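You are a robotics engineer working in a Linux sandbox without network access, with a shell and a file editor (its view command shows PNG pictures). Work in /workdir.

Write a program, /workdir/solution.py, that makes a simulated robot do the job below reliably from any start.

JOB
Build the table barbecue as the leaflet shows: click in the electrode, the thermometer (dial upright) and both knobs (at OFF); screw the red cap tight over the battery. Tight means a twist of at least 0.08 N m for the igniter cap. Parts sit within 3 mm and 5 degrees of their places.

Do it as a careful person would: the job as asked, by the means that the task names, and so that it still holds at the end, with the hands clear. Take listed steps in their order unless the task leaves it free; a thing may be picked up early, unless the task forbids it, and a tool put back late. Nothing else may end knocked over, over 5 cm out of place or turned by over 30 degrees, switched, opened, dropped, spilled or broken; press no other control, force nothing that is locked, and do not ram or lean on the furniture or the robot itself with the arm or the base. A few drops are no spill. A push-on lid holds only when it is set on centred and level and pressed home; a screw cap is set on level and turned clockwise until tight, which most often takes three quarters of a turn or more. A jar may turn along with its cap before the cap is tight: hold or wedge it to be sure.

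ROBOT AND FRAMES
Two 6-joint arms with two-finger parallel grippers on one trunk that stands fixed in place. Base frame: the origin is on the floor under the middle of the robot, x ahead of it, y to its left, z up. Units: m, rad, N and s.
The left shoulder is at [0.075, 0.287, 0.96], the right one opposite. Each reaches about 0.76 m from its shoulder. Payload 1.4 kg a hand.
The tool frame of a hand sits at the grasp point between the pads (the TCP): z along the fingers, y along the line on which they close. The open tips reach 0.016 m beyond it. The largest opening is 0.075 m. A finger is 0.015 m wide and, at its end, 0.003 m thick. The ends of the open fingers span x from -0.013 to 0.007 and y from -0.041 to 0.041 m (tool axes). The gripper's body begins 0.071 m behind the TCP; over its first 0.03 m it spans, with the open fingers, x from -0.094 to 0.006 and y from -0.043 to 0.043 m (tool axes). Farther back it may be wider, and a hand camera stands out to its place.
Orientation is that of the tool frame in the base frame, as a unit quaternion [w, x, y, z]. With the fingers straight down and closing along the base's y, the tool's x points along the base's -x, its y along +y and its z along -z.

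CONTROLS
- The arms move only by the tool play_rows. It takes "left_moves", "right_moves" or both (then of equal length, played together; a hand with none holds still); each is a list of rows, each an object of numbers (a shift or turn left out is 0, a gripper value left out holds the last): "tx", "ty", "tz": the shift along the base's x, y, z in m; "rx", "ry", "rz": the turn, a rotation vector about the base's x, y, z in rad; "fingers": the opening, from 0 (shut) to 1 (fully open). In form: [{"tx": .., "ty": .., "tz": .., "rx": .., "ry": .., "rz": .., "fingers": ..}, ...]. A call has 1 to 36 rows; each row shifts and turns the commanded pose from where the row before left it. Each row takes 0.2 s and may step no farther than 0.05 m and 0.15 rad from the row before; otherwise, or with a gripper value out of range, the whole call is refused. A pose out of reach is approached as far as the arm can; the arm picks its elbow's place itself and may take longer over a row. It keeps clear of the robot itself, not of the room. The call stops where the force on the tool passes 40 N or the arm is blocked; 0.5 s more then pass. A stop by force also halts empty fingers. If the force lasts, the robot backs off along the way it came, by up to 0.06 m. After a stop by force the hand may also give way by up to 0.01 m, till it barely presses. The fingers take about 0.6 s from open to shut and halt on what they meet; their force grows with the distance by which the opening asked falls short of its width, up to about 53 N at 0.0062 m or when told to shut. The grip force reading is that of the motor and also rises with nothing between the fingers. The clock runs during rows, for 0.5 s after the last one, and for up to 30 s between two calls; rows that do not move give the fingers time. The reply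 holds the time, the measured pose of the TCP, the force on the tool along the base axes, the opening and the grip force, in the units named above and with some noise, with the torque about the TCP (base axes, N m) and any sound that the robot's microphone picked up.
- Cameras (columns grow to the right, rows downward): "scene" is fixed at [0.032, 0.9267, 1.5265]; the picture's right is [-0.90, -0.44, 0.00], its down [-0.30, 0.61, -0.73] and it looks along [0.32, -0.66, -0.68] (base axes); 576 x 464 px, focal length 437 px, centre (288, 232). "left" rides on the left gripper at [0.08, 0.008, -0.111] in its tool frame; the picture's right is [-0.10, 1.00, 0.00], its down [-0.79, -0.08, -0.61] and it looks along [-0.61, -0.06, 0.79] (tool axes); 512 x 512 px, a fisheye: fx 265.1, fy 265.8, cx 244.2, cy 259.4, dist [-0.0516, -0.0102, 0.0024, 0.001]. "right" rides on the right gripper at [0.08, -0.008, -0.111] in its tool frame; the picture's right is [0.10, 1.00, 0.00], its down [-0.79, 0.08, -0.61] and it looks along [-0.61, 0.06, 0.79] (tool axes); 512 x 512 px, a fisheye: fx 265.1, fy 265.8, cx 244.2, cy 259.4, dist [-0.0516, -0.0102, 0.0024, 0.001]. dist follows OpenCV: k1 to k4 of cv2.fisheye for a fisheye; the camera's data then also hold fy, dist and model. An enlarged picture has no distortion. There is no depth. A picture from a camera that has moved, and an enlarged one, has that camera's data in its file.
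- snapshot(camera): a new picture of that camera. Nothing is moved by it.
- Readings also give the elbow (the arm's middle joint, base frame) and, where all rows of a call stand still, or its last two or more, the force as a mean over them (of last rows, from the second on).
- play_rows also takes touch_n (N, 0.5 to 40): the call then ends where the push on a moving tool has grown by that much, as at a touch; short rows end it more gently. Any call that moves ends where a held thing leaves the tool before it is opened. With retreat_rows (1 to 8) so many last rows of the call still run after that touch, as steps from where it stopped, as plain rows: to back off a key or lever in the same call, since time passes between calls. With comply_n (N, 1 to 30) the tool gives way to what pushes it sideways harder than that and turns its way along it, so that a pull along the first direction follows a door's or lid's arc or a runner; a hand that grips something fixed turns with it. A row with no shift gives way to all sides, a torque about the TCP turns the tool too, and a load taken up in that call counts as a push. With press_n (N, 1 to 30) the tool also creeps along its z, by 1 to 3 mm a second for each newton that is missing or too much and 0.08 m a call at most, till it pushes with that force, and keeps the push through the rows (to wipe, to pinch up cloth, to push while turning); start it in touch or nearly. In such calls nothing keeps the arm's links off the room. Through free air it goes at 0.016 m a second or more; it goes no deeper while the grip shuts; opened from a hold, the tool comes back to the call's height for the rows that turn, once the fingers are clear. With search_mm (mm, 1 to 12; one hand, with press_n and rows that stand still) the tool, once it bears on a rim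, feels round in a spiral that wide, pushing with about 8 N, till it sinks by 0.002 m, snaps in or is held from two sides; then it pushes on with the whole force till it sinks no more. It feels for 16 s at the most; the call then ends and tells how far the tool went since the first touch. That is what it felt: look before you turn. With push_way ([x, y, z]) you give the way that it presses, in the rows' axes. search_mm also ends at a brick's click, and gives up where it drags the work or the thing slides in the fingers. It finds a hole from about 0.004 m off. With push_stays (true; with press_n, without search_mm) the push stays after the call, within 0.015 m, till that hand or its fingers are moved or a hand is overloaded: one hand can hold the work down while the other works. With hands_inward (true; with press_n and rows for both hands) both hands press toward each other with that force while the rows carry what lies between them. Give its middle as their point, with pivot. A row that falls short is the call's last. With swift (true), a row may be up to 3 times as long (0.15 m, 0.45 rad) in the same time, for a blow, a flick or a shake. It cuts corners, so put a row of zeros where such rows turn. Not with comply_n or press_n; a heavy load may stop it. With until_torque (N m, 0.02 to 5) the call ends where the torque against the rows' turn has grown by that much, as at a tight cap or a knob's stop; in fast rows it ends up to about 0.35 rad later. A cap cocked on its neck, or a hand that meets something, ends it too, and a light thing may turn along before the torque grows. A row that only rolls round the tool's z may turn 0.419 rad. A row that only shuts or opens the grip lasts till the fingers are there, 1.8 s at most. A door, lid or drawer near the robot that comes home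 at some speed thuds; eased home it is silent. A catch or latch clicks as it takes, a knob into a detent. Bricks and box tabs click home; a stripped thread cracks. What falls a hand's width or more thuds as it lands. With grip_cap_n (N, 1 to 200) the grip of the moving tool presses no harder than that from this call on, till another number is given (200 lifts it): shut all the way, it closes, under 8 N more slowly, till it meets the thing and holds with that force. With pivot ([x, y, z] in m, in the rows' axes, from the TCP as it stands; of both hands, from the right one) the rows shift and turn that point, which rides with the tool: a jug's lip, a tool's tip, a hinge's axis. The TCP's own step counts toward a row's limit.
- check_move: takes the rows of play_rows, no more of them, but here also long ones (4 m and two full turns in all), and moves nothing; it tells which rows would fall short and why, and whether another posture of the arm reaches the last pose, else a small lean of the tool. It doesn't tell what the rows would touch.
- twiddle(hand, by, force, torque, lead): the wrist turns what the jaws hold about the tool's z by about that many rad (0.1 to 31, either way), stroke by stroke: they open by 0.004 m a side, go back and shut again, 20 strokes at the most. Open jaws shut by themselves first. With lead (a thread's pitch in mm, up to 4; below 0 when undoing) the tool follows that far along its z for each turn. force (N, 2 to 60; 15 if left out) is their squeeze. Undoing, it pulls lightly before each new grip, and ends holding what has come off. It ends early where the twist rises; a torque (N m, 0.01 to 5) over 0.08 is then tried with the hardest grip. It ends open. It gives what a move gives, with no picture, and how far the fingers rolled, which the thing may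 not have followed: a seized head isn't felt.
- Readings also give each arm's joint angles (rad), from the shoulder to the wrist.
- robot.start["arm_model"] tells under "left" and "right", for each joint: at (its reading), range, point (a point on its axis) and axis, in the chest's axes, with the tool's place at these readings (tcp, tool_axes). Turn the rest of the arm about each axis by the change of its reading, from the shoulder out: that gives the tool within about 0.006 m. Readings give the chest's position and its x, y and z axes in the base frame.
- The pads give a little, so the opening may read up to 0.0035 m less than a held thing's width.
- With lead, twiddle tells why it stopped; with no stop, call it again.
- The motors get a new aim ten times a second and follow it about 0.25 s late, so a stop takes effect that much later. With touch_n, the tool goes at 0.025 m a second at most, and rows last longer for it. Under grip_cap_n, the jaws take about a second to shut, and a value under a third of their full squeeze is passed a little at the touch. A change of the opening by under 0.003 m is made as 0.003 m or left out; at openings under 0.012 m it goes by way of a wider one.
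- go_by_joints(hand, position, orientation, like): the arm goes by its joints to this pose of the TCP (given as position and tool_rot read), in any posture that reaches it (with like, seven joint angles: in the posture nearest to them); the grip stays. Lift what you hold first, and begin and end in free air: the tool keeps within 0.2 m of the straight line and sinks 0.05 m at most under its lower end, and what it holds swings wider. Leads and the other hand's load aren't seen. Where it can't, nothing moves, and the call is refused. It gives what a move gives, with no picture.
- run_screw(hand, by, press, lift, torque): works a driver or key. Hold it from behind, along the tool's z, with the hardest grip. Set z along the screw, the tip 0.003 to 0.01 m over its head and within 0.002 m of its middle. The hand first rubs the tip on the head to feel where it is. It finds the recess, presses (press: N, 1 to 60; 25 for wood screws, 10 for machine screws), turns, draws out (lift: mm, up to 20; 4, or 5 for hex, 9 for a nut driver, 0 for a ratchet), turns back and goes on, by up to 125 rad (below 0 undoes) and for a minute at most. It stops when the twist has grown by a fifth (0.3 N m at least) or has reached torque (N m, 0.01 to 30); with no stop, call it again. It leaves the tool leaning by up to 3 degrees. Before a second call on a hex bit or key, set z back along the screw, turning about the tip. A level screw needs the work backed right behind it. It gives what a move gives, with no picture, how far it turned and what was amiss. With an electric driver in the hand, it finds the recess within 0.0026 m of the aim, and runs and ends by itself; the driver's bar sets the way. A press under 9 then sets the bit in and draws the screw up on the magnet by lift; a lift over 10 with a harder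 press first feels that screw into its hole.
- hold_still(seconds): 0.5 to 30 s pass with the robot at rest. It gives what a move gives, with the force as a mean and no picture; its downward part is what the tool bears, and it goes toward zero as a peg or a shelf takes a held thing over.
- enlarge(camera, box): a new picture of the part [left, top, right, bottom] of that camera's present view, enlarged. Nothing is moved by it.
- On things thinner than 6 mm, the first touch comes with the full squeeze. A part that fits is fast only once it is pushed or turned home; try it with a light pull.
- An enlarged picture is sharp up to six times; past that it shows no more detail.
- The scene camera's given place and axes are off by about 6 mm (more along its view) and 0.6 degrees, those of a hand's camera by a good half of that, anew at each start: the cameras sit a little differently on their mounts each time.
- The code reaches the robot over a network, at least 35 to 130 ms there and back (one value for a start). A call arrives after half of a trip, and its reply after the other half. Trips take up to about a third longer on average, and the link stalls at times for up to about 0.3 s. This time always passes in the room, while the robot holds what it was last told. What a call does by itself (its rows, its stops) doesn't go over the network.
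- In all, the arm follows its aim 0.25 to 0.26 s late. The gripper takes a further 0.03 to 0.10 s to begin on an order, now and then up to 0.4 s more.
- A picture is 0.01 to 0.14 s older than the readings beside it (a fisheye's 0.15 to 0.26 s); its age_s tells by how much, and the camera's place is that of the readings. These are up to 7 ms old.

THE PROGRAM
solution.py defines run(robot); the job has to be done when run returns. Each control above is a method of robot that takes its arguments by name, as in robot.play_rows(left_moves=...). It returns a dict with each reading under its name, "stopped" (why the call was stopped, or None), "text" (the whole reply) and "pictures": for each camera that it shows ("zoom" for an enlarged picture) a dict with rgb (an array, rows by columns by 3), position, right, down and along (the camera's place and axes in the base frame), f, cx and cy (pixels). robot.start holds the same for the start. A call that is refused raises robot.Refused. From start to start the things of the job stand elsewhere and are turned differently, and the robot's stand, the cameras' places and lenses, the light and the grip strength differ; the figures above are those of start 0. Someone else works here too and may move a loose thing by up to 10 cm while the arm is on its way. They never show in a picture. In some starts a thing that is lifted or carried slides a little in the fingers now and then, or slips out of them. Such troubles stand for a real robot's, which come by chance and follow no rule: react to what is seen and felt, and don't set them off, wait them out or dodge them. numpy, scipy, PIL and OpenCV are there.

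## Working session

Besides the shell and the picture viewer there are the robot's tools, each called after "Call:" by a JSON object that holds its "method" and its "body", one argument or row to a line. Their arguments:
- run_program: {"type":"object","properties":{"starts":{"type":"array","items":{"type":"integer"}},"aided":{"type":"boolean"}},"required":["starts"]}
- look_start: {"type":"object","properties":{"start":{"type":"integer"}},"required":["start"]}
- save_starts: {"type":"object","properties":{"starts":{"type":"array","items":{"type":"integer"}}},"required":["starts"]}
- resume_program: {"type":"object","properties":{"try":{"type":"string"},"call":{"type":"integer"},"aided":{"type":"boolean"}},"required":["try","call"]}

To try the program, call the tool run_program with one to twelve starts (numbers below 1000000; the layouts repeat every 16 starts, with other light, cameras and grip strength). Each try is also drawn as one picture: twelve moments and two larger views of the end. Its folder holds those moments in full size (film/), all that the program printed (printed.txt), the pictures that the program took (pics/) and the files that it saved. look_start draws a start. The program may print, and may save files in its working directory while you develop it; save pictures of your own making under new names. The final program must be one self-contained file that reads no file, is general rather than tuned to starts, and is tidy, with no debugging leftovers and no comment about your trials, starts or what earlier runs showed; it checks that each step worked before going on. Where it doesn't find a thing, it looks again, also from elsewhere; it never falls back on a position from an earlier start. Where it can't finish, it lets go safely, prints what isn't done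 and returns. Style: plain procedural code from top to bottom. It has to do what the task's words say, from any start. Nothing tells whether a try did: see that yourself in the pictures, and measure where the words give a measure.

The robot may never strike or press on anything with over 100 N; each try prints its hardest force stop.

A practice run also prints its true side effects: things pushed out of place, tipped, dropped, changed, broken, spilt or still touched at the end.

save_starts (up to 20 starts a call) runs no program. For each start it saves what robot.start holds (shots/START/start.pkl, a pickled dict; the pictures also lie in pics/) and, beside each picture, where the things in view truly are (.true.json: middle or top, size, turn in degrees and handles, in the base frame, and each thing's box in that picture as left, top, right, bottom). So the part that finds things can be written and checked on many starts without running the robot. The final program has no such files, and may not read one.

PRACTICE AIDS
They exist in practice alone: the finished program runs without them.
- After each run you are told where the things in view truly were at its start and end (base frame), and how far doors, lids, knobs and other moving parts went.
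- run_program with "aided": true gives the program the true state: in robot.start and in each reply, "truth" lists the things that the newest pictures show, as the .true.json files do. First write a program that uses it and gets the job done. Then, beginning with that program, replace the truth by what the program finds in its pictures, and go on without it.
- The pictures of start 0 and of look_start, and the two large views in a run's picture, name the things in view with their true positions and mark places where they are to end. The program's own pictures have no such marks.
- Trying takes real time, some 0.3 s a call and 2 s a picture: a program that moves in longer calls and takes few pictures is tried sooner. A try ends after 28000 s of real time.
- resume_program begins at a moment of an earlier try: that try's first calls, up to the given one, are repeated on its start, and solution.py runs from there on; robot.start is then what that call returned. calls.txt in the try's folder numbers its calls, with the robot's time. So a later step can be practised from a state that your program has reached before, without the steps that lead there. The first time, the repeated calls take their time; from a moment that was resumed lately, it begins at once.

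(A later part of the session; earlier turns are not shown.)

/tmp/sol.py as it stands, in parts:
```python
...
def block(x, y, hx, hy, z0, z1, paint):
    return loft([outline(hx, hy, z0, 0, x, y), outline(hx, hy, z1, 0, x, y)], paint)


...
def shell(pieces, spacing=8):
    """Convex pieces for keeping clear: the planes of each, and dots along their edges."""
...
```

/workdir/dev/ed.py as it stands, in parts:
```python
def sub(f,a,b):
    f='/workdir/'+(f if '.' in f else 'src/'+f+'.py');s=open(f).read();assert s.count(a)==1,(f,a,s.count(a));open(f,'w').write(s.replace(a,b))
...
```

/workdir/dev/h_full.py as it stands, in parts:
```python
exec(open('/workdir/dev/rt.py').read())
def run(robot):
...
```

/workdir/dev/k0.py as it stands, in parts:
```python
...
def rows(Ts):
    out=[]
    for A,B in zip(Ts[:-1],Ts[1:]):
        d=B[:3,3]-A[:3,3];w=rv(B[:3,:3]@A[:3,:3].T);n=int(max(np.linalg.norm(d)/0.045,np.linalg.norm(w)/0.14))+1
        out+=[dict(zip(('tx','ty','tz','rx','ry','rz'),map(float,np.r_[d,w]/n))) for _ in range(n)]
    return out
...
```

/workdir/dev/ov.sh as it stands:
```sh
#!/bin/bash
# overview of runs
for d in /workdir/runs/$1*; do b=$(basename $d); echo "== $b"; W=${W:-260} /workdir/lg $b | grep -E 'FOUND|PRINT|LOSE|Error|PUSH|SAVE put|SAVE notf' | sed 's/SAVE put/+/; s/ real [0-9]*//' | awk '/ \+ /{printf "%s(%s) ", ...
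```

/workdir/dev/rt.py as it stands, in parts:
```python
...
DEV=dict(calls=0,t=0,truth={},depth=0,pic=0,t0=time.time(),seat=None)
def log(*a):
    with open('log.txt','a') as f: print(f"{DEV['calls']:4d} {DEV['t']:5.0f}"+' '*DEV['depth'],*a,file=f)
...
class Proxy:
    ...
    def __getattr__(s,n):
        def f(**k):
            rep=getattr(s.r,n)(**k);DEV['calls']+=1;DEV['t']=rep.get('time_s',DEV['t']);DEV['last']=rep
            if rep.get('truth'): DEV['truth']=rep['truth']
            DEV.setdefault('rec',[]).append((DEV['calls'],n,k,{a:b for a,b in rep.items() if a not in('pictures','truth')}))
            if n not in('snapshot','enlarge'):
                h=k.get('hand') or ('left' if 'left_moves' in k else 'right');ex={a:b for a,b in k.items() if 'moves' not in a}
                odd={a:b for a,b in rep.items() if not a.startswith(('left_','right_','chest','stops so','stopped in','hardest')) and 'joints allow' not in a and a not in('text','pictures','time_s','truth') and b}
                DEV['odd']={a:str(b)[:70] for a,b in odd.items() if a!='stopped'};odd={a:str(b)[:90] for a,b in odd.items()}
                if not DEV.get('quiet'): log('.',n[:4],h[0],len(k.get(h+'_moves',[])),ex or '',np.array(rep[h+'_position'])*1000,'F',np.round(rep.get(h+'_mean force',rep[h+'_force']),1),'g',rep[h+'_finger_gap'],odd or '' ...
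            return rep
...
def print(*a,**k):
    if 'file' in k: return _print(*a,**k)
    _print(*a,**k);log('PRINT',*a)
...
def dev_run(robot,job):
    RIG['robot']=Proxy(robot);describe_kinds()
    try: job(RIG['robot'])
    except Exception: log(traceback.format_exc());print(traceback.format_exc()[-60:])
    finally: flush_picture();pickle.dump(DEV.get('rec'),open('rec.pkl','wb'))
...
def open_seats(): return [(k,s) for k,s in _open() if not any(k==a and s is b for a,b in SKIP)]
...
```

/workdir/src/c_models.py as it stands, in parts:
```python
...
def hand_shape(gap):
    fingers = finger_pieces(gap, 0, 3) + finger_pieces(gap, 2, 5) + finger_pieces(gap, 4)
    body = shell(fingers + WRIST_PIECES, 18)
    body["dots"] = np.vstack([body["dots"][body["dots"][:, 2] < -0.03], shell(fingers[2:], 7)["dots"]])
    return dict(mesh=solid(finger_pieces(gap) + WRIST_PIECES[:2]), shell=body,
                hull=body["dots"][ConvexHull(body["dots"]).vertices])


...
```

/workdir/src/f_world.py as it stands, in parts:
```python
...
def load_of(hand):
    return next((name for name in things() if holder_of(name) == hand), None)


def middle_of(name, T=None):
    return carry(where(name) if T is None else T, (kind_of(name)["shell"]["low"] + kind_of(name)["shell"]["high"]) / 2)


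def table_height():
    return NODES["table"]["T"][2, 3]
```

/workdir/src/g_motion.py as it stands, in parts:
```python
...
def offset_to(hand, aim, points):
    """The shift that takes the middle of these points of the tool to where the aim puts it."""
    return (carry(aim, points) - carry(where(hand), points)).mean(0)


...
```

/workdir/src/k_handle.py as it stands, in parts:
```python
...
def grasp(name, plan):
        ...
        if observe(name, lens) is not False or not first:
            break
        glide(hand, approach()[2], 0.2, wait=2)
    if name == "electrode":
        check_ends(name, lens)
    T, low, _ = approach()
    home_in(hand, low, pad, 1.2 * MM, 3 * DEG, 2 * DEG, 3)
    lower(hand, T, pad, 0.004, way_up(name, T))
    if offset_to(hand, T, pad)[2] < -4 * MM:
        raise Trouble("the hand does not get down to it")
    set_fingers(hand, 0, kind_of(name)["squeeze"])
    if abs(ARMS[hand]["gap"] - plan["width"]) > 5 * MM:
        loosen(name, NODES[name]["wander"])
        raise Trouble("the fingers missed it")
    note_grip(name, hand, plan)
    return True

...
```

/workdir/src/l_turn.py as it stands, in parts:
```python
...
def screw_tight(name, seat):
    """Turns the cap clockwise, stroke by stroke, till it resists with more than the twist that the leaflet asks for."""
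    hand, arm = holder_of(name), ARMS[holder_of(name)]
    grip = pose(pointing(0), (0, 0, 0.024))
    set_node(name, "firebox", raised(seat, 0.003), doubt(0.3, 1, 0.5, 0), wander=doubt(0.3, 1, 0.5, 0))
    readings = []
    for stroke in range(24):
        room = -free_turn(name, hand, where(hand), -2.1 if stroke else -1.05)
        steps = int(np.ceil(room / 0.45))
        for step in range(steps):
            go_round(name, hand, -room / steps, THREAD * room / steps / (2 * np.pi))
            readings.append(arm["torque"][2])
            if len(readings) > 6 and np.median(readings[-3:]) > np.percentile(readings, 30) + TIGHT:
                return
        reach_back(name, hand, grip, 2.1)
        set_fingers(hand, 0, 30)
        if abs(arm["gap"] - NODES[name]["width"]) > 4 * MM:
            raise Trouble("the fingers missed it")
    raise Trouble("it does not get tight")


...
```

```bash
cd /workdir; cat > /tmp/e.py <<'E'
exec(open('/workdir/dev/ed.py').read())
sub('c_models','''    body = shell(fingers + WRIST_PIECES, 18)''','''    body = shell(fingers + WRIST_PIECES + [block(-85, 0, 5, gap / MM / 2 + 23, -66, -47, "hand")], 18)''')
sub('k_handle','''offset_to(hand, T, pad)[2] < -4 * MM''','''offset_to(hand, T, pad)[2] < -6 * MM''')
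E
cat dev/ed.py; python /tmp/e.py; W=170 ./lg 046_start52 1130 1440 | grep -E 'SEAT|lower|FEED|MAKE|TRAVEL|TROUBLE|SCREW|REACH|TAKE|SAVE' | awk '/REACH/{printf "%s ",$1;next}{print}' | cut -c1-260; python - <<'E'
import pickle,numpy as np
r=pickle.load(open('/workdir/runs/046_start52/rec.pkl','rb'))
print([(c,round(rep['left_wrist_torque'][2],2)) for c,n,k,rep in r if 1200<c<1437 and n=='play_rows' and rep['left_finger_gap']<.033 and abs(sum(m.get('rz',0) for m in k['left_moves']))>.1])
E
```

```text
def sub(f,a,b):
    f='/workdir/'+(f if '.' in f else 'src/'+f+'.py');s=open(f).read();assert s.count(a)==1,(f,a,s.count(a));open(f,'w').write(s.replace(a,b))
def redef(f,name,text):
    """replace a top-level def by new text"""
    import re
    f='/workdir/'+(f if '.' in f else 'src/'+f+'.py');s=open(f).read();m=re.search(r'^def '+name+r'\(.*?(?=^\S|\Z)',s,re.S|re.M);assert m,name
    tail='\n\n\n' if m.end()<len(s) else '\n\n\n'
    open(f,'w').write(s[:m.start()]+(text.strip('\n')+tail if text.strip() else '')+s[m.end():])
1130 1713 SEAT battery believed -0.6 0.7 0.3 |0.7 -0.2 45.0 true [-0.8 0.4 -0.] tilt 0 yaw -64
1130 1713 SAVE put battery real 1197
1130 1713 TAKE cap right cost 2.1
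1130 1713 TRAVEL right [384. -252. 793.] tilt 0
1130 1713 TRAVEL left [220. 480. 970.] tilt 0
1142 1732 lower 3 calls [-0.1 0.7 12.2] -> [-1.3 0.1 0.5] rot [-1.3 0.9 0.6]
1146 1736 SAVE took cap real 1207
1146 1736 TRAVEL right [362. 5. 792.] tilt 2
1155 1750 lower 5 calls [-1.4 4.8 16.1] -> [2.8 4.8 8.3] rot [1.2 0.1 -0.6]
1160 1754 SAVE down cap real 1218
1160 1754 TAKE cap left cost 0.0
1160 1754 TRAVEL left [366. 9. 792.] tilt 0
1160 1754 TRAVEL right [230. -490. 890.] tilt 0
1170 1772 lower 3 calls [0.9 0.4 12.3] -> [-2.1 1.3 -1.2] rot [0.5 0.3 0.1]
1174 1776 SAVE took cap real 1227
1174 1776 FEED_IN cap roll 0
1174 1776 TRAVEL left [514. 129. 916.] tilt 1
1177 1783 SEAT cap believed -3.5 0.1 59.1 |0.4 0.4 -0.3 true [-2.8 -0.5 60.] tilt 0 yaw 157
1180 1785 SEAT cap believed 1.5 -2.3 30.7 |-0.7 -0.4 0.0 true [1. -3.7 31.] tilt 0 yaw 157
1183 1789 SEAT cap believed -0.7 0.7 30.3 |-0.2 -0.2 0.2 true [-0.8 -0.6 31.] tilt 0 yaw 157
1186 1791 SEAT cap believed -0.6 0.0 23.1 |-0.1 -0.2 0.2 true [-0.8 -0.6 23.] tilt 0 yaw 157
1190 1795 SEAT cap believed 0.7 0.1 20.0 |0.0 -0.0 0.2 true [1.2 -0.7 20.] tilt 0 yaw 157
1194 1799 SEAT cap believed 0.2 -0.7 22.9 |0.1 -0.3 0.1 true [0.2 -0.6 22.] tilt 0 yaw 157
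1196 1801 SEAT cap believed 0.4 -0.5 21.9 |0.1 -0.3 0.2 true [1.2 0.3 21.] tilt 0 yaw 157
1204 1811 lower 8 calls [0.5 -0.5 21.9] -> [0.2 0.5 4.] rot [0.4 0.5 0.2]
1206 1811 SEAT cap believed -0.1 0.6 4.1 |0.5 0.4 0.2 true [0.2 -0.6 5.] tilt 0 yaw 158
1206 1811 MAKE_FAST cap
1206 1811 SCREW_TIGHT cap
1207 1218 1228 1240 1251 1260 1269 1277 1285 1295 1308 1318 1327 1333 1342 1353 1362 1371 1381 1394 1405 1412 1422 1437 2147 SEAT cap believed 0.0 0.7 0.2 |0.1 -1.0 0.0 true [0.2 -0.6 -0.] tilt 0 yaw -127
1437 2147 SAVE put cap real 1459
1437 2147 TAKE hood left cost 4.2
1437 2147 TRAVEL left [603. 520. 869.] tilt 42
[(1207, 0.07), (1217, 0.05), (1218, 0.04), (1227, 0.08), (1228, 0.02), (1239, 0.02), (1240, 0.06), (1249, 0.05), (1250, 0.05), (1251, 0.02), (1259, 0.07), (1260, 0.03), (1268, 0.07), (1269, 0.04), (1276, 0.07), (1277, 0.05), (1284, 0.08), (1285, 0.04), (1294, 0.07), (1295, 0.03), (1307, 0.07), (1308, 0.01), (1317, 0.03), (1318, 0.11), (1326, 0.02), (1327, 0.03), (1332, 0.08), (1333, 0.04), (1341, 0.02), (1342, 0.03), (1352, 0.05), (1353, 0.05), (1361, 0.08), (1362, 0.07), (1370, 0.08), (1371, 0.06), (1380, 0.04), (1381, 0.0), (1393, 0.01), (1394, 0.03), (1403, 0.03), (1404, 0.04), (1405, 0.04), (1410, 0.06), (1411, 0.08), (1412, 0.08), (1421, 0.04), (1422, 0.05), (1431, 0.04), (1432, 0.19), (1433, 0.36)]
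```

```bash
cd /workdir; cat > /tmp/e.py <<'E'
exec(open('/workdir/dev/ed.py').read())
sub('l_turn','for stroke in range(24):','for stroke in range(36):')
sub('dev/rt.py','''        def f(**k):
            rep=getattr(s.r,n)(**k);''','''        def f(**k):
            if n=='play_rows' and DEV.get('drop'):
                h,at=DEV['drop'];rows=k.get(h+'_moves')
                if not load_of(h) or 'press_n' in k: DEV['drop']=None
                elif rows and DEV['t']+.2*len(rows)>at:
                    DEV['drop']=None;i=max(int((at-DEV['t'])/.2),0);rows=[dict(r) for r in (rows+[{}]*3)[:i+3]];rows[i]['fingers']=min((ARMS[h]['gap']+.009)/WIDEST,1)
                    log('INJECT',load_of(h),'held at',middle_of(load_of(h))/MM);f(**{h+'_moves':rows});rep=f(**{h+'_moves':[{'fingers':0},{},{}]});return dict(rep,stopped='the thing left the tool')
            rep=getattr(s.r,n)(**k);''')
open('/workdir/dev/rt.py','a').write('''
_grasp=grasp;DICE=np.random.default_rng(int(time.time()))
def grasp(name,plan):
    r=_grasp(name,plan)
    if r and NODES[name]['origin']!=None and not started_now(name) and DICE.random()<DEV.get('p',{}).get(NODES[name]['kind'],DEV.get('p',{}).get('all',0)) and DEV.get('drops',0)<DEV.get('most',99):
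        DEV['drop']=(plan['hand'],DEV['t']+DICE.uniform(1.8,8));DEV['drops']=DEV.get('drops',0)+1
    return r
def started_now(name): return name in STARTED and middle_of(name)[2]>table_height()+.08
_recover=recover
def recover(k,attempt):
    try: _recover(k,attempt)
    finally:
        if attempt>=DEV.get('patience',5):
            log('SKIPPED',k);SKIP.append(open_seats()[0])
''')
E
python /tmp/e.py; cat dev/h_full.py; cat src/i_gone.py; sed -i "s/'FOUND|PRINT|/'FOUND|INJECT|SKIPPED|fallen |PRINT|/" dev/ov.sh
```

```text
exec(open('/workdir/dev/rt.py').read())
def run(robot):
    DEV['quiet']=True;dev_run(robot,whole)
# ---------------------------------------------------------------- finding what has fallen or was moved

ASIDES = np.array([(0, 0, 0), (0, 0.09, 0), (0, -0.09, 0), (-0.08, 0, 0), (0.05, 0.05, 0)])
BETWEEN_VIEWS = doubt(1, 1, 0.4, 0.4)


def fallen_guesses(name, lens, area):
    """Likely poses of a thing that lies any way up over these points of the table, on it or on top of other things."""
    kind_name, news, places = name.split()[0], unexplained(lens), []
    bodies = [(kind_of(thing)["shell"], where(thing)) for thing in things()]
    for height in (0, 0.03, 0.065, 0.1, 0.16):
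        borne = clearance(area[:, None] + (height - 0.01) * UP, bodies, 1) < size_of(kind_name) / 3
        level = (area + height * UP)[borne | (height == 0)]
        if len(level):
            places += likely_poses(kind_name, lens, level, np.arange(0, 360, 10) * DEG, news)
    return [T for _, group in sorted(places, key=lambda place: -place[0])[:4] for T in group]


def sharpest(name, T, view):
    """Of the pictures from one place, the last that shows the whole thing, or else the first."""
    points = carry(T, kind_of(name)["mesh"]["points"])
    return next((lens for lens in view[::-1] if in_picture(lens, project(lens, carry(inverse(lens["outlook"][0]), points))).all()),
                view[0])


def weigh_fallen(name, T, views):
    """Fits a thing to pictures from several places in turn; its rank also counts how many edges it explains."""
    ray = np.r_[0.06 * (middle_of(name, T) - views[0][0]["outlook"][0][:3, 3]), 0, 0, 0]
    spread = np.c_[lever(T[:3, 3] - middle_of(name, T)) @ doubt(2 + 12 * size_of(NODES[name]["kind"]), 2, 9, 5), ray]
    cov, floor, readings = spread @ spread.T, BETWEEN_VIEWS @ BETWEEN_VIEWS.T, []
    for view in views * 2:
        result = sight(name, sharpest(name, T, view), T, root_of(cov + floor), 2, 0.62)
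        if result["count"] > 20:
            gain = cov @ np.linalg.solve(np.eye(6) + result["info"] @ floor, result["info"])
            T, cov = result["T"], np.linalg.solve(np.eye(6) + gain, cov) * 1.5
    for view in views:
        lens = sharpest(name, T, view)
        result = sight(name, lens, T, BETWEEN_VIEWS, 1)
        colour, _, shown = colour_match(name, lens, result["T"])
        readings.append((result["score"] + 0.4 * colour, np.log(1 + result["count"] / 100), shown + 1e-3))
    merits, edges, shown = np.array(readings).T
    bodies = [(kind_of(thing)["shell"], where(thing)) for thing in things() if thing != name] + [(SLAB, where("table"))]
    gap = clearance(carry(T, kind_of(name)["mesh"]["points"]), bodies, 0.1)
    merit = np.average(merits, weights=shown) - 10 * max(-gap - 0.004, gap - 0.015, 0) - max(0.5 - shown.mean(), 0)
    return dict(T=T, merit=merit, rank=merit + 0.3 * edges.mean())


def enter_fallen(name, T):
    """Enters a thing at the pose found, or at rest on the table if it is all but there."""
    T, facts = inverse(where("table")) @ T, kind_of(name)
    low = carry(T, facts["mesh"]["points"])[:, 2].min()
    rest = min(facts["rests"], key=lambda rest: abs(tilt_of(rest) - tilt_of(T)))
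    if low < 5 * MM and abs(tilt_of(rest) - tilt_of(T)) < np.interp(size_of(NODES[name]["kind"]), (0.04, 0.15), (0.15, 0.05)):
        FALLEN.discard(name)
        R = rot(unit(np.cross(UP, T[:3, 2])) * (tilt_of(rest) - tilt_of(T))) @ T[:3, :3]
        set_node(name, "table", pose(R, (T[0, 3], T[1, 3], rest[2, 3])), doubt(2, 0.3, 0.1, 3), wander=WANDERS.get(name, ON_TABLE))
    else:
        FALLEN.add(name)
        set_node(name, "table", raised(T, max(-low, 0)), doubt(1.5, 1.5, 3, 3), wander=ASKEW)


def find_fallen(name, point):
    """Looks for a thing that may lie any way up near this point, and settles its pose by pictures from three places."""
    kind_name, hand, views, pool = name.split()[0], HANDS[int(point[1] < -0.03)], [], []
    area = table_points()[norm(table_points() - point) < 0.17]
    for aside in ASIDES:
        if len(views) == 3 or len(views) == 2 and not pool:
            break
        try:
            travel(hand, view_of(hand, point + aside, distances=(0.26, 0.22, 0.3, 0.34)))
        except Trouble:
            continue
        lens = look_about(hand)
        note_table_tone(lens, table_points())
        guesses, view = fallen_guesses(name, lens, area), [dict(lens, outlook=outlook(name, lens))]
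        set_node(name, "table", np.eye(4), ASKEW, kind=kind_name, seat=None)
        results = sorted((weigh_fallen(name, T, [view]) for T in guesses), key=lambda result: -result["rank"])
        pool += [(result, view) for result in results[:6] if result["merit"] > 0.5]
        if pool:
            point = middle_of(name, max((result for result, _ in pool), key=lambda result: result["rank"])["T"])
            ball = point + (0.5 * size_of(kind_name) + 0.012) * np.vstack([np.eye(3), -np.eye(3)])
            view.append(dict(picture(hand, ball), outlook=view[0]["outlook"]))
        views.append(view)
        forget(name)
    if pool and len(views) > 1:
        NODES[name]["kind"] = kind_name
        best = max((weigh_fallen(name, result["T"], sorted(views, key=lambda view: view is not own)) for result, own in pool),
                   key=lambda result: result["rank"])
        REPORT_FALLEN(name, best, views, pool)
        enter_fallen(name, best["T"]) if best["merit"] > 0.62 else forget(name)


def search(wanted):
    """Looks for what has gone from its place: about that place first, then, if it is wanted now, all over the table."""
    RIG["surveyed"] = False
    for name in sorted(LOST, key=lambda name: name not in FALLEN):
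        point = LOST[name]
        for turn, nearer in ((0, 0), (0.6, 0.05), (-0.6, -0.05)) * (name not in FALLEN):
            if name in missing():
                scan_from(HANDS[int(point[1] < -0.03)], point - (nearer, 0, 0), turn)
        if name in missing() and name.split()[0] in SEATS:
            find_fallen(name, point)
        del LOST[name]
    survey((0.2,), wanted)
    for _, x, y, _ in VIEWS:
        for name in set(missing()) & set(wanted) - {"firebox"}:
            find_fallen(name, carry(where("stand"), np.array([x, y, 0.03])))
    survey((-0.3, 0.7), wanted)
    RIG["surveyed"] = True
```

```bash
cd /workdir; sed -n '/^def enter(/,$p' src/i_find.py; grep -n '^def ' src/i_find.py
```

```text
34:def note_table_tone(lens, points):
46:def likelihoods(marks, paints):
51:def paint_odds(lens):
64:def in_the_open(lens, *apart):
77:def unexplained(lens):
93:def size_of(kind_name):
97:def is_round(kind_name):
102:def poses_on_table(kind_name, fallen):
115:def surface_dots(kind_name, fallen, rest, eyes):
134:def likely_poses(kind_name, lens, area, yaws, news=None):
202:def colour_match(name, lens, T):
225:def turn_to_marks(name, lens, T):
238:def weigh_pose(name, kind_name, lens, guess, T):
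260:def forget(name):
265:def lose(name, fallen=False):
272:def find_one(name, kind_name, lens, places):
292:def find_in(lens, kind_name, area, yaws=np.arange(0, 360, 10) * DEG):
303:def names_of(kind_name):
308:def missing():
312:def table_points():
317:def find_stand():
332:def table_in_view(hand):
337:def find_firebox_anew(lens):
346:def look_about(hand):
361:def scan(hand):
373:def scan_from(hand, point, turn):
381:def survey(rounds, wanted):
```

```bash
cd /workdir; cat > dev/h_drop.py <<'E'
exec(open('/workdir/dev/rt.py').read())
def run(robot):
    DEV.update(quiet=True,p=dict(all=.25),most=5);dev_run(robot,whole)
E
cp dev/h_drop.py solution.py; python dev/fake.py 4 | cut -c1-200
```

```text
Traceback (most recent call last):
  File "/workdir/dev/fake.py", line 63, in <module>
    _assemble();clear_hands()
    ~~~~~~~~~^^
  File "/workdir/src/m_job.py", line 177, in assemble
    fit_part(choose_part(kind_name, seat), seat)
    ~~~~~~~~^^^^^^^^^^^^^^^^^^^^^^^^^^^^^^^^^^^^
  File "/workdir/dev/fake.py", line 51, in fit_part
    DEV['w']+=' '+n[:3]+':';t=time.time();_fp(n,s)
                                          ~~~^^^^^
  File "/workdir/src/m_job.py", line 106, in fit_part
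    plan = plan_move(name, seat) if holder_of(name) else pick_up(name, seat)
                                                         ~~~~~~~^^^^^^^^^^^^
  File "/workdir/src/m_job.py", line 86, in pick_up
    if not take(name, plan):
           ~~~~^^^^^^^^^^^^
  File "/workdir/dev/fake.py", line 26, in take
    def take(n,p): DEV['width']=p['width'];DEV['w']+=p['hand'][0];return _take(n,p)
                                                                         ~~~~~^^^^^
  File "<string>", line 34, in w
  File "/workdir/src/k_handle.py", line 100, in take
    if not grasp(name, plan):
           ~~~~~^^^^^^^^^^^^
  File "/workdir/dev/fake.py", line 36, in grasp
    def grasp(n,p): DEV['width']=p['width'];DEV['w']+='.';return _grasp(n,p)
                                                                 ~~~~~~^^^^^
  File "<string>", line 187, in grasp
  File "<string>", line 187, in grasp
  File "<string>", line 187, in grasp
  [Previous line repeated 988 more times]
RecursionError: maximum recursion depth exceeded
```

Call:
{"method": "run_program", "body": {
  "starts": [55,56],
  "aided": true
}}

```text
start 55: the program ran to its end; ended at 911 s after 513 calls; force stops 0; side effects: none; picture: runs/047_start55/film.png
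truly, at the start (base frame, m): barbecue firebox middle [0.445, 0.206, 0.799], turned -89.0 degrees; foil grease cup middle [0.317, -0.004, 0.751], turned -88.0 degrees; burner tube middle [0.392, -0.276, 0.751], turned -84.0 degrees; burner tube middle [0.582, -0.236, 0.751], turned 96.0 degrees; flame tent middle [0.514, 0.015, 0.751], turned -95.0 degrees; flame tent middle [0.585, -0.057, 0.751], turned -90.0 degrees; flame tent middle [0.592, -0.163, 0.751], turned -95.0 degrees; half grate middle [0.353, 0.588, 0.747], turned -90.0 degrees; half grate middle [0.353, 0.433, 0.747], turned -90.0 degrees; igniter battery middle [0.472, -0.166, 0.765], turned 23.0 degrees; barbecue hood middle [0.541, 0.505, 0.793], turned -91.0 degrees; spark electrode middle [0.385, -0.082, 0.746], turned -178.0 degrees; burner knob middle [0.303, -0.074, 0.752], turned -49.0 degrees; burner knob middle [0.272, -0.136, 0.752], turned -1.0 degrees; igniter cap middle [0.465, -0.211, 0.752], turned -9.0 degrees; hood thermometer middle [0.324, -0.2, 0.758], turned 179.0 degrees
truly, at the end (base frame, m): barbecue firebox middle [0.445, 0.206, 0.799], turned -89.0 degrees; foil grease cup middle [0.476, 0.207, 0.781], turned -89.0 degrees; burner tube middle [0.475, 0.287, 0.793], turned -89.0 degrees; flame tent middle [0.477, 0.206, 0.823], turned -89.0 degrees; flame tent middle [0.585, -0.057, 0.751], turned -90.0 degrees; flame tent middle [0.477, 0.127, 0.823], turned -88.0 degrees; half grate middle [0.353, 0.588, 0.747], turned -90.0 degrees; half grate middle [0.353, 0.433, 0.747], turned -90.0 degrees; igniter battery middle [0.472, -0.166, 0.765], turned 23.0 degrees; barbecue hood middle [0.541, 0.505, 0.793], turned -91.0 degrees; spark electrode middle [0.475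, 0.259, 0.795], turned 90.0 degrees; burner knob middle [0.303, -0.074, 0.752], turned -49.0 degrees; burner knob middle [0.272, -0.136, 0.752], turned -1.0 degrees; igniter cap middle [0.465, -0.211, 0.752], turned -9.0 degrees; hood thermometer middle [0.324, -0.2, 0.758], turned 179.0 degrees; leaflet middle [0.726, 0.203, 0.975], turned -90.0 degrees
burner: it is not where it was
burner: it slipped out
tent: it slipped out
tent: it slipped out
or: can't multiply sequence by non-int of type 'numpy.bool'

start 56: the program ran to its end; ended at 467 s after 278 calls; force stops 0; side effects: none; picture: runs/047_start56/film.png
truly, at the start (base frame, m): barbecue firebox middle [0.533, 0.201, 0.799], turned -89.0 degrees; foil grease cup middle [0.347, 0.032, 0.751], turned -164.0 degrees; burner tube middle [0.609, -0.217, 0.751], turned -95.0 degrees; burner tube middle [0.597, -0.268, 0.751], turned 87.0 degrees; flame tent middle [0.537, 0.006, 0.751], turned -88.0 degrees; flame tent middle [0.617, -0.071, 0.751], turned -91.0 degrees; flame tent middle [0.583, -0.144, 0.751], turned -86.0 degrees; half grate middle [0.395, 0.583, 0.747], turned -82.0 degrees; half grate middle [0.403, 0.433, 0.747], turned -90.0 degrees; igniter battery middle [0.305, -0.068, 0.765], turned 40.0 degrees; barbecue hood middle [0.595, 0.513, 0.793], turned -90.0 degrees; spark electrode middle [0.47, -0.047, 0.755], turned -107.0 degrees; burner knob middle [0.382, -0.068, 0.752], turned 76.0 degrees; burner knob middle [0.37, -0.155, 0.752], turned -133.0 degrees; igniter cap middle [0.35, -0.245, 0.752], turned 18.0 degrees; hood thermometer middle [0.48, -0.239, 0.763], turned 32.0 degrees
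truly, at the end (base frame, m): barbecue firebox middle [0.533, 0.201, 0.799], turned -89.0 degrees; foil grease cup middle [0.564, 0.203, 0.781], turned -90.0 degrees; burner tube middle [0.563, 0.122, 0.793], turned -89.0 degrees; burner tube middle [0.607, -0.238, 0.751], turned 92.0 degrees; flame tent middle [0.537, 0.006, 0.751], turned -88.0 degrees; flame tent middle [0.615, -0.061, 0.751], turned -95.0 degrees; flame tent middle [0.583, -0.145, 0.751], turned -86.0 degrees; half grate middle [0.395, 0.583, 0.747], turned -82.0 degrees; half grate middle [0.403, 0.433, 0.747], turned -90.0 degrees; igniter battery middle [0.305, -0.068, 0.765], turned 40.0 degrees; barbecue hood middle [0.595, 0.513, 0.793], turned -90.0 degrees; burner knob middle [0.382, -0.068, 0.752], turned 76.0 degrees; burner knob middle [0.37, -0.155, 0.752], turned -133.0 degrees; igniter cap middle [0.35, -0.245, 0.752], turned 18.0 degrees; hood thermometer middle [0.48, -0.239, 0.763], turned 32.0 degrees; parts block middle [0.446, -0.191, 0.754], turned -84.0 degrees
burner: it is not where it was
burner: it slipped out
or: can't multiply sequence by non-int of type 'numpy.bool'
```

```bash
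cd /workdir; grep -nE '\] \* \(|\) \* \((not|name|[a-z_]+ [<>=])' src/*.py | cut -c1-190; dev/ov.sh 047 | cut -c1-250; tail -12 runs/047_start55/log.txt; cat dev/fake.py
```

```text
src/c_models.py:15:    return [loft(rings, "hand"), loft(rings[:, ::-1] * (1, -1, 1), "hand")]
src/d_fit.py:11:    return X[..., :2] * (bent / r)[..., None] * (lens["f"], lens["fy"]) + (lens["cx"], lens["cy"])
src/d_fit.py:82:    P = A[k] + share[:, None] * (B[k] - A[k])
src/d_fit.py:87:    across = along[:, ::-1] * (-1, 1)
src/d_fit.py:113:    profile = sum(sample(picture_tones(lens), line + k * across[..., ::-1] * (1, -1)) for k in (-2, 0, 2)) / 3
src/g_motion.py:106:        short = (step - arm["encoders"] - arm["lag"] + before) * arm["heading"] * (arm["heading"] * heading < 0)
src/g_motion.py:118:    return (step - left)[3:] * (1, 1, abs(step[5]) > twist)
src/g_motion.py:143:        aside = (np.clip(spent + 0.6 * (move + height * up), -3 * MM, 3 * MM) - spent) * (stalls == 0)
src/g_motion.py:153:        behind = max(behind + down - sunk, 0) * (sunk < 0.8 * down)
src/g_motion.py:176:    return bodies + room_bodies() + [(TRUNK, np.eye(4))] + [(SLAB, raised(where("table"), UNSEEN))] * (not RIG["surveyed"])
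src/i_find.py:106:        return list(facts["rests"]) + [np.eye(4), shift(0, 0, IN_RACK)] * (kind_name == "thermometer")
src/i_gone.py:98:        for turn, nearer in ((0, 0), (0.6, 0.05), (-0.6, -0.05)) * (name not in FALLEN):
src/j_plan.py:252:        for jaws in unit(np.cross(R[:, 2], across)) if axis is None else [R[:, axis]] * (abs(R[2, axis]) < 0.8):
src/k_handle.py:130:    NODES[name]["origin"] = [("table", NODES[name]["T"], 1.0)] * (NODES[name]["parent"] == "table" and name not in FALLEN)
src/k_handle.py:265:        tried = shift(*away + aside * across + ahead * across[::-1] * (1, -1), 0) @ seat
src/m_job.py:126:        search(["firebox"] + names_of(kind_name) * (not loose()))
== 047_start55
 52 116 FOUND firebox 1/0; hood 2/1; grate 1 3/0; tent 1 1/0; tent 2 1/0; tent 3 1/0; rack nan/nan; burner 1 2/0; cup 2/0; thermometer 2/2; knob 1 1/0; battery 2/0; electrode 2/1; burner 2 3/0; knob 2 1/0; cap 3/0; grate 2 2/0; stand [-0.1 -8.6] MISS
electrode(127) cup(165) 
 200 341 LOSE burner 2
 200 341 PRINT burner: it is not where it was
 227 383 INJECT burner 2 held at [363.7 -20. 758.1]
 229 386 LOSE burner 2
 229 386 PRINT burner: it slipped out
 246 438 fallen burner 2 m 0.76 r 1.15 pool 15 at [369. -22.6 750.] tilt 1 true [([0.366, -0.022, 0.751], 0), ([0.582, -0.236, 0.751], 0)]
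burner(295) burner(375) tent(425) 
 473 770 INJECT tent 1 held at [367.1 9. 780.5]
 475 775 LOSE tent 1
 475 775 PRINT tent: it slipped out
 485 808 fallen tent 1 m 1.08 r 1.44 pool 18 at [375.3 -1.4 751.9] tilt 1 true [([0.477, 0.206, 0.823], 0), ([0.585, -0.057, 0.751], 0), ([0.375, -0.002, 0.751], 0)]
 501 856 INJECT tent 1 held at [477. 129.4 911.6]
 503 862 LOSE tent 1
 503 862 PRINT tent: it slipped out
 513 896 fallen tent 1 m 1.20 r 1.50 pool 18 at [476.9 129.5 825.5] tilt 0 true [([0.477, 0.206, 0.823], 0), ([0.585, -0.057, 0.751], 0), ([0.477, 0.127, 0.823], 0)]
TypeError: can't multiply sequence by non-int of type 'numpy.bool'
 513 896 PRINT or: can't multiply sequence by non-int of type 'numpy.bool'
== 047_start56
 51 111 FOUND firebox 2/0; hood 2/0; grate 1 3/0; tent 1 3/0; tent 2 4/0; tent 3 2/1; burner 1 4/1; cup 4/1; thermometer 7/2; knob 1 4/2; battery 4/0; electrode 3/0; rack nan/nan; burner 2 6/1; knob 2 5/1; cap 6/0; grate 2 2/0; stand [0.1 -11.6] MISS
electrode(108) cup(151) 
 155 257 LOSE burner 2
 155 257 PRINT burner: it is not where it was
burner(246) 
 264 402 INJECT burner 2 held at [601.9 -152.5 860.8]
 266 406 LOSE burner 2
 266 406 PRINT burner: it slipped out
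 278 453 fallen burner 2 m 0.70 r 1.06 pool 8 at [602.2 -234.1 756.2] tilt 39 true [([0.563, 0.122, 0.793], 0), ([0.607, -0.238, 0.751], 0)]
TypeError: can't multiply sequence by non-int of type 'numpy.bool'
 278 453 PRINT or: can't multiply sequence by non-int of type 'numpy.bool'
    plan = plan_move(name, seat) if holder_of(name) else pick_up(name, seat)
                                                         ~~~~~~~^^^^^^^^^^^^
  File "/workdir/src/m_job.py", line 72, in pick_up
    fetch = plan_fetch(name)
  File "<string>", line 34, in w
  File "/workdir/src/j_plan.py", line 252, in plan_fetch
    for jaws in unit(np.cross(R[:, 2], across)) if axis is None else [R[:, axis]] * (abs(R[2, axis]) < 0.8):
                                                                     ~~~~~~~~~~~~~^~~~~~~~~~~~~~~~~~~~~~~~~
TypeError: can't multiply sequence by non-int of type 'numpy.bool'

 513   896 PRINT or: can't multiply sequence by non-int of type 'numpy.bool'

# kinematic stand-in for the robot: checks plans and routes offline
import os,sys;os.environ['OPENBLAS_NUM_THREADS']='1'
os.makedirs('/tmp/fake'+sys.argv[1],exist_ok=True)
exec(open('/workdir/dev/rt.py').read())
class Fake:
    Refused=Exception
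    def __init__(s,st): s.start=st;s.t=0;s.T={h:pose(Rotation.from_quat(st[h+'_tool_rot'],scalar_first=True).as_matrix(),st[h+'_position']) for h in HANDS};s.g={h:.075 for h in HANDS};s.low=(1,'')
    def play_rows(s,left_moves=(),right_moves=(),**o):
        stop=None
        for h,rows in zip(HANDS,(left_moves,right_moves)):
            for r in rows:
                st=np.array([r.get(k,0) for k in('tx','ty','tz','rx','ry','rz')]);assert norm(st[:3])<=.05 and norm(st[3:])<=.15
                s.T[h]=nudge(s.T[h],st);s.t+=.2
                if 'fingers' in r: s.g[h]=r['fingers']*.075 or DEV['width']
                if joint_room(joints_for(h,s.T[h]))<0: print('LIMIT',h,np.round(joint_room(joints_for(h,s.T[h]))*1000),[f.name for f in traceback.extract_stack() if 'src' in f.filename][-6:-2])
        rep=dict(stopped=stop,time_s=s.t,heard='snap' if 'press_n' in o else None)
        for h in HANDS:
            rep.update({h+'_position':s.T[h][:3,3],h+'_tool_rot':Rotation.from_matrix(s.T[h][:3,:3]).as_quat(scalar_first=True),h+'_joint angles':np.insert(joints_for(h,s.T[h]),2,0),h+'_finger_gap':s.g[h],h+'_force':[0,0,0],h+'_wrist_torque':[0,0,0],h+'_gripper_force':0})
        return rep
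FRICTION[:]=1e-9;BACKLASH[:]=0
def picture(h,around=None): return dict(hand=h)
def observe(*a,**k): return True
def save(t): pass
def tell(*a): pass
_take=take
def take(n,p): DEV['width']=p['width'];DEV['w']+=p['hand'][0];return _take(n,p)
def fake_start(s):
    os.chdir('/tmp/fake'+sys.argv[1]);open('log.txt','w');st=pickle.load(open(f'/workdir/shots/{s}/start.pkl','rb'));RIG['robot']=Proxy(Fake(st));NODES.clear();BELIEF['cov']=np.zeros((0,0));begin_belief(st);enter_truth(all_truth(s),s)
def look_about(h): return {}
def scan(h): pass
def take_bearings(l): return True
def share_in_view(*a): return 1
def find_marks(n,h): return True
def screw_tight(n,s): pass
_grasp=grasp
def grasp(n,p): DEV['width']=p['width'];DEV['w']+='.';return _grasp(n,p)
def look_at(*a): return True
def seat_miss(*a): return 0
_lower=lower
def lower(h,aim,*a,**k):
    n=load_of(h)
    if n and DEV.get('floor') is not None: aim=raised(aim,max(0,DEV['floor']-(aim@NODES[n]['T'])[2,3]))
    _lower(h,aim,*a,**k)
_sd=set_down
def set_down(n,h,s): DEV['floor']=(where(h)@s)[2,3];_sd(n,h,s)
_pi=feed_in
def feed_in(n,r): DEV['floor']=(where(host_of(n))@r)[2,3];_pi(n,r)
def check_ends(*a): pass
_fp=fit_part
def fit_part(n,s):
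    DEV['w']+=' '+n[:3]+':';t=time.time();_fp(n,s)
    if time.time()-t>20: DEV['w']+=f'({time.time()-t:.0f}s)'
if __name__=='__main__':
    describe_kinds();only=[a for a in sys.argv[1:] if not a.isdigit()]
    for s in [int(a) for a in sys.argv[1:] if a.isdigit()]:
        fake_start(s);DEV['w']='';t=time.time()
        for k in KINDS.values():
            if 'shunned' in k: k['shunned']*=0
        for k in SEATS:
            for n,seat in zip(things(k),SEATS[k]['seats']):
                if only and k not in only and list(SEATS).index(k)<max(map(list(SEATS).index,only)): set_node(n,host_of(n),seat,SEATED,seat=seat)
                elif only and k not in only: NODES[n]['seat']=seat
        _assemble();clear_hands()
        print(s,DEV['w'],[k for k,_ in open_seats()],f"robot {DEV['t']:.0f}s real {time.time()-t:.0f}",flush=True)
```

```bash
cd /workdir; sed -n 1,33p src/i_find.py; sed -n '93,133p;200,301p' src/i_find.py
```

```text
# ---------------------------------------------------------------- finding things by their colours

# how each paint differs from the table in lightness, two tints and busyness: the mean, then the spread
LOOKS = {"table": (0, 0, 0, -4.2, 0.22, 0.025, 0.035, 0.8), "green": (-0.4, -0.38, 0, -3.7, 0.35, 0.12, 0.08, 1),
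         "grey": (-0.35, -0.03, 0.1, -3.5, 0.35, 0.03, 0.04, 0.9), "steel": (0.05, 0.04, -0.05, -2.6, 0.38, 0.08, 0.16, 0.8),
         "brass": (-0.6, 0.45, -1.4, -2.6, 0.3, 0.15, 0.45, 0.8), "black": (-0.7, -0.03, 0.08, -2.3, 0.3, 0.08, 0.07, 0.8),
         "iron": (-0.55, 0, 0.03, -2.2, 0.3, 0.03, 0.035, 0.55), "shade": (-0.7, 0, 0.03, -2.2, 0.35, 0.03, 0.04, 0.6),
         "white": (0.25, 0.04, -0.04, -2.3, 0.2, 0.035, 0.06, 0.6),
         "red": (-0.4, 1.4, -0.75, -3, 0.35, 0.45, 0.3, 0.9), "blue": (-0.6, -0.3, 0.65, -2.2, 0.35, 0.22, 0.4, 0.6),
         "brown": (-0.55, 0.2, -0.38, -3.1, 0.25, 0.08, 0.13, 0.9), "wood": (-0.3, 0.34, -0.42, -3.4, 0.25, 0.08, 0.1, 0.8),
         "beech": (-0.25, 0.42, -0.8, -3.6, 0.35, 0.1, 0.18, 0.9), "hand": (-0.8, 0.03, 0, -4, 0.3, 0.04, 0.07, 0.7),
         "lime": (-0.3, -0.7, -0.25, -2.1, 0.35, 0.3, 0.2, 0.6), "paper": (0.2, 0.02, -0.05, -3, 0.3, 0.06, 0.08, 1)}
STOCK = {"firebox": 1, "hood": 1, "grate": 2, "tent": 3, "rack": 1, "burner": 2, "cup": 1, "thermometer": 1, "knob": 2,
         "cap": 1, "battery": 1, "electrode": 1}
MERITS = {"stand": 0.42, "firebox": 0.7, "hood": 0.75, "rack": 0.6, "cup": 0.55, "thermometer": 0.6}
VIEWS = [("left", -0.26, 0, 0), ("left", -0.24, -0.03, -0.9), ("left", -0.38, -0.12, -0.4), ("left", -0.38, 0.28, 0),
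         ("left", -0.19, 0.3, 0), ("right", -0.26, -0.05, 0.3), ("right", -0.38, -0.22, 0), ("right", -0.19, -0.27, 0),
         ("right", -0.38, -0.4, 0), ("right", -0.14, -0.4, 0)]
# the tone in which the marks of a round thing stand out, and dots (mm) where it is higher (1) or lower (-1) than about them
MARKS = {"knob": (0, [(x, y, 23.7, 1 if abs(x) < 2 else -1) for x in (-3, -1, 1, 3) for y in range(4, 13)]),
         "thermometer": (1, [(*rot_z(-2.4) @ (r, 0, 36), 1) for r in range(4, 14)]
                         + [(*rot_z(a) @ (15, 0, 36), -1) for a in np.linspace(0.82, 1.46, 10)])}
LOST = {}
FALLEN = set()
CELL = 0.003
TABLE_MESH = solid([block(-218, -10, 278, 490, -20, 0, "table")])
IN_RACK = 0.006
OVERHEAD = ((0.01, 0.01, 1), (0.7, 0, 1), (-0.7, 0, 1), (0, 0.7, 1), (0, -0.7, 1))
ON_TABLE = doubt(4, 1, 0.2, 3)
ASKEW = doubt(3, 3, 4, 4)
WANDERS = {"firebox": doubt(1.5, 0, 0, 0.7), "stand": doubt(1.5, 0, 0, 0.7), "thermometer": doubt(4, 2, 3, 3)}


def size_of(kind_name):
    return norm(np.ptp(KINDS[kind_name]["mesh"]["points"], axis=0))


def is_round(kind_name):
    return KINDS[kind_name]["turns"] == ROUND or kind_name == "knob"


@functools.cache
def poses_on_table(kind_name, fallen):
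    """The thermometer may also stand on its stem, on the table or in the rack; what has fallen may lie any way up."""
    facts = KINDS[kind_name]
    if not fallen:
        return list(facts["rests"]) + [np.eye(4), shift(0, 0, IN_RACK)] * (kind_name == "thermometer")
    rolls = range(0 if is_round(kind_name) or facts["turns"] == 2 else -150, 181, 30)
    turns = [rot_x(pitch * DEG) @ rot_y(roll * DEG) for roll in rolls for pitch in (0, -25, 25, -50, 50)
             if not (is_round(kind_name) and pitch or kind_name in ("grate", "hood") and abs(roll) > 60)]
    spans = [facts["mesh"]["points"] @ R.T for R in turns]
    return [pose(R, -span.min(0) - np.ptp(span, axis=0) * (0.5, 0.5, 0)) for R, span in zip(turns, spans)]


@functools.cache
def surface_dots(kind_name, fallen, rest, eyes):
    """Dots with their paints on what shows of a thing from these places; dots with their directions on its edges."""
    mesh, T = KINDS[kind_name]["mesh"], poses_on_table(kind_name, fallen)[rest]
    points = carry(T, mesh["points"])
    pick, dots, paints = np.random.default_rng(0), [], []
    for eye in np.array(eyes):
        directions = unit(pick.uniform(points.min(0), points.max(0), (600 // len(eyes), 3)) - eye)
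        depth, paint, _, body = first_hits(directions, [(mesh, shift(*-eye) @ T)])
        dots.append((eye + directions * depth[:, None])[body == 0])
        paints.append(paint[body == 0])
    dots, paints = np.vstack(dots), np.concatenate(paints)
    count = int(np.clip(np.ptp(points, axis=0).max() * 1000, 40, 70 if fallen else 120))
    some = pick.permutation(len(dots))[:count]
    above = pose(rot_x(np.pi), eyes[0])
    edges = edge_points(dict(f=2000, cx=9000, cy=9000, rgb=np.empty((18000, 18000, 0))), mesh, inverse(above) @ T, [], 2)
    few = slice(0, None, 1 + len(edges["P"]) // count)
    return dots[some], paints[some], carry(above, edges["P"][few]), -np.arctan2(*edges["across"][few].T[::-1])




def colour_match(name, lens, T):
    """How well a thing at this pose suits the picture's colours, how bare the table is about it, and what share shows."""
    C, others = outlook(name, lens)
    back, mesh = inverse(C), kind_of(name)["mesh"]
    outline = project(lens, carry(back @ T, mesh["points"]))
    margin = 0.009 * lens["f"] / norm((back @ T)[:3, 3])
    pixels = np.stack(np.meshgrid(*np.linspace(outline.min(0) - margin, outline.max(0) + margin, 60).T), -1).reshape(-1, 2)
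    directions = rays(lens, pixels)
    depth, paint, _, body = first_hits(directions, [(mesh, back @ T)])
    shows = in_picture(lens, pixels)
    shows &= first_hits(directions, [(m, back @ S) for m, S in others])[0] > depth - 2 * MM
    own = shows & (body == 0)
    if own.sum() < 20:
        return -1.0, -1.0, 0.0
    away = cKDTree(pixels[body == 0]).query(pixels)[0]
    ring = shows & (away > 0.4 * margin) & (away < margin)
    column, row = pixels[shows].astype(int).T
    odds = np.zeros(len(pixels))
    odds[shows] = paint_odds(lens)[paint[shows], row, column]
    return (np.average(odds[own], weights=np.bincount(paint[own])[paint[own]] ** -0.6), odds[ring].sum() / (ring.sum() + 10),
            own.sum() / (body == 0).sum())


def turn_to_marks(name, lens, T):
    """The turn about its axis that brings a round thing to where its marks are seen; None if they do not show."""
    tone, dots = MARKS[NODES[name]["kind"]]
    dots, signs = np.array(dots)[:, :3] * MM, np.array(dots)[:, 3]
    T = inverse(where(lens["hand"] + " camera")) @ T
    eye = carry(inverse(T), np.zeros(3)) - dots.mean(0)
    turns = np.array([spin(a) for a in np.arange(360) * DEG])
    blurred = cv2.GaussianBlur(picture_tones(lens)[..., tone], (0, 0), 0.4 * MM * lens["f"] / norm(eye))
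    match = sample(blurred, project(lens, carry(T @ turns, dots))) @ signs / len(signs)
    REPORT_MARKS(name, lens, unit(eye)[2], match)
    return turns[match.argmax()] if unit(eye)[2] > 0.2 and match.max() - np.median(match) > 0.08 else None


def weigh_pose(name, kind_name, lens, guess, T):
    """Enters a thing on the table at a guessed pose, on trial, and fits it to the picture from T; the merit tells how
    much it looks like it."""
    camera = lens["hand"] + " camera"
    leaning = 3.0 if kind_name == "thermometer" else 0.05
    set_node(name, "table", inverse(where("table")) @ guess, doubt(40, 0.3 + leaning / 4, leaning, 30), kind=kind_name,
             wander=WANDERS.get(kind_name, ON_TABLE), seat=None)
    slant = np.diag([0, 0, 1, 1, 1, 0]) @ lever(T[:3, 3] - where("table")[:3, 3]) @ spread_against("table", camera)
    spread = np.c_[slant, doubt(2 + 12 * size_of(kind_name), 0.5 + leaning / 4, leaning, 4), mesh_error(name, camera)]
    spread = root_of(spread @ spread.T)
    result = sight(name, lens, T, spread, 12 if norm(slant[3]) > DEG else 3, 0.62)
    turn = turn_to_marks(name, lens, result["T"]) if kind_name in MARKS and "box" in lens else None
    if turn is not None:
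        T = result["T"] @ turn
        NODES[name]["T"] = NODES[name]["T"] @ turn
        result = sight(name, lens, T, 0.5 * spread + np.outer(np.r_[0, 0, 0, T[:3, 2]], np.r_[0, 0, 0, T[:3, 2]]) * 2 * DEG, 1)
    colour, bare, shown = colour_match(name, lens, result["T"])
    return dict(result, colour=colour, bare=bare, shown=shown, guess=guess, entered=NODES[name]["T"],
                merit=(result["score"] + 0.4 * colour + 0.3 * min(bare, 0))
                * (shown > np.interp(size_of(kind_name), (0.15, 0.25), (0.8, 0.55))))


def forget(name):
    NODES[name].pop("kind", None)
    NODES[name]["parent"] = "table"


def lose(name, fallen=False):
    """Gives up what was known of a thing, but for the place about which to look for it."""
    LOST[name] = middle_of(name) * (1, 1, 0) + (table_height() + 0.02) * UP
    FALLEN.update([name] * fallen)
    forget(name)


def find_one(name, kind_name, lens, places):
    """Enters a thing at the first of these places where it bears a closer look."""
    camera = lens["hand"] + " camera"
    for guesses in places:
        results = sorted((weigh_pose(name, kind_name, lens, T, T) for T in guesses), key=lambda result: -result["merit"])
        best = results[0]
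        REPORT(name, lens, best)
        if best["merit"] > 0.48 and kind_name not in ("stand", "firebox", "hood"):
            view = picture(lens["hand"], carry(best["T"], kind_of(name)["mesh"]["points"]))
            best = max((weigh_pose(name, kind_name, view, result["guess"], result["T"]) for result in results
                        if result["merit"] > best["merit"] - 0.3), key=lambda result: result["merit"])
            REPORT(name, view, best)
        if best["merit"] > MERITS.get(kind_name, 0.65) and best["score"] > np.interp(best["colour"], (0.3, 0.5), (0.48, 0.4)):
            NODES[name]["T"] = best["entered"]
            take_fit(name, camera, best, mesh_error(name, camera))
            return True
        forget(name)
    return False


def find_in(lens, kind_name, area, yaws=np.arange(0, 360, 10) * DEG):
    """Enters the things of one kind that are missing and show in this picture."""
    for name in names_of(kind_name):
        if name not in things():
            places = [group for _, group in likely_poses(kind_name, lens, area, yaws)]
            if kind_name == "thermometer" and things("rack") and share_in_view("rack", lens) > 0.3:
                places.insert(0, [where("rack") @ shift(0, y, IN_RACK) for y in (-0.03, 0.03)])
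            if not find_one(name, kind_name, lens, places):
                return
```

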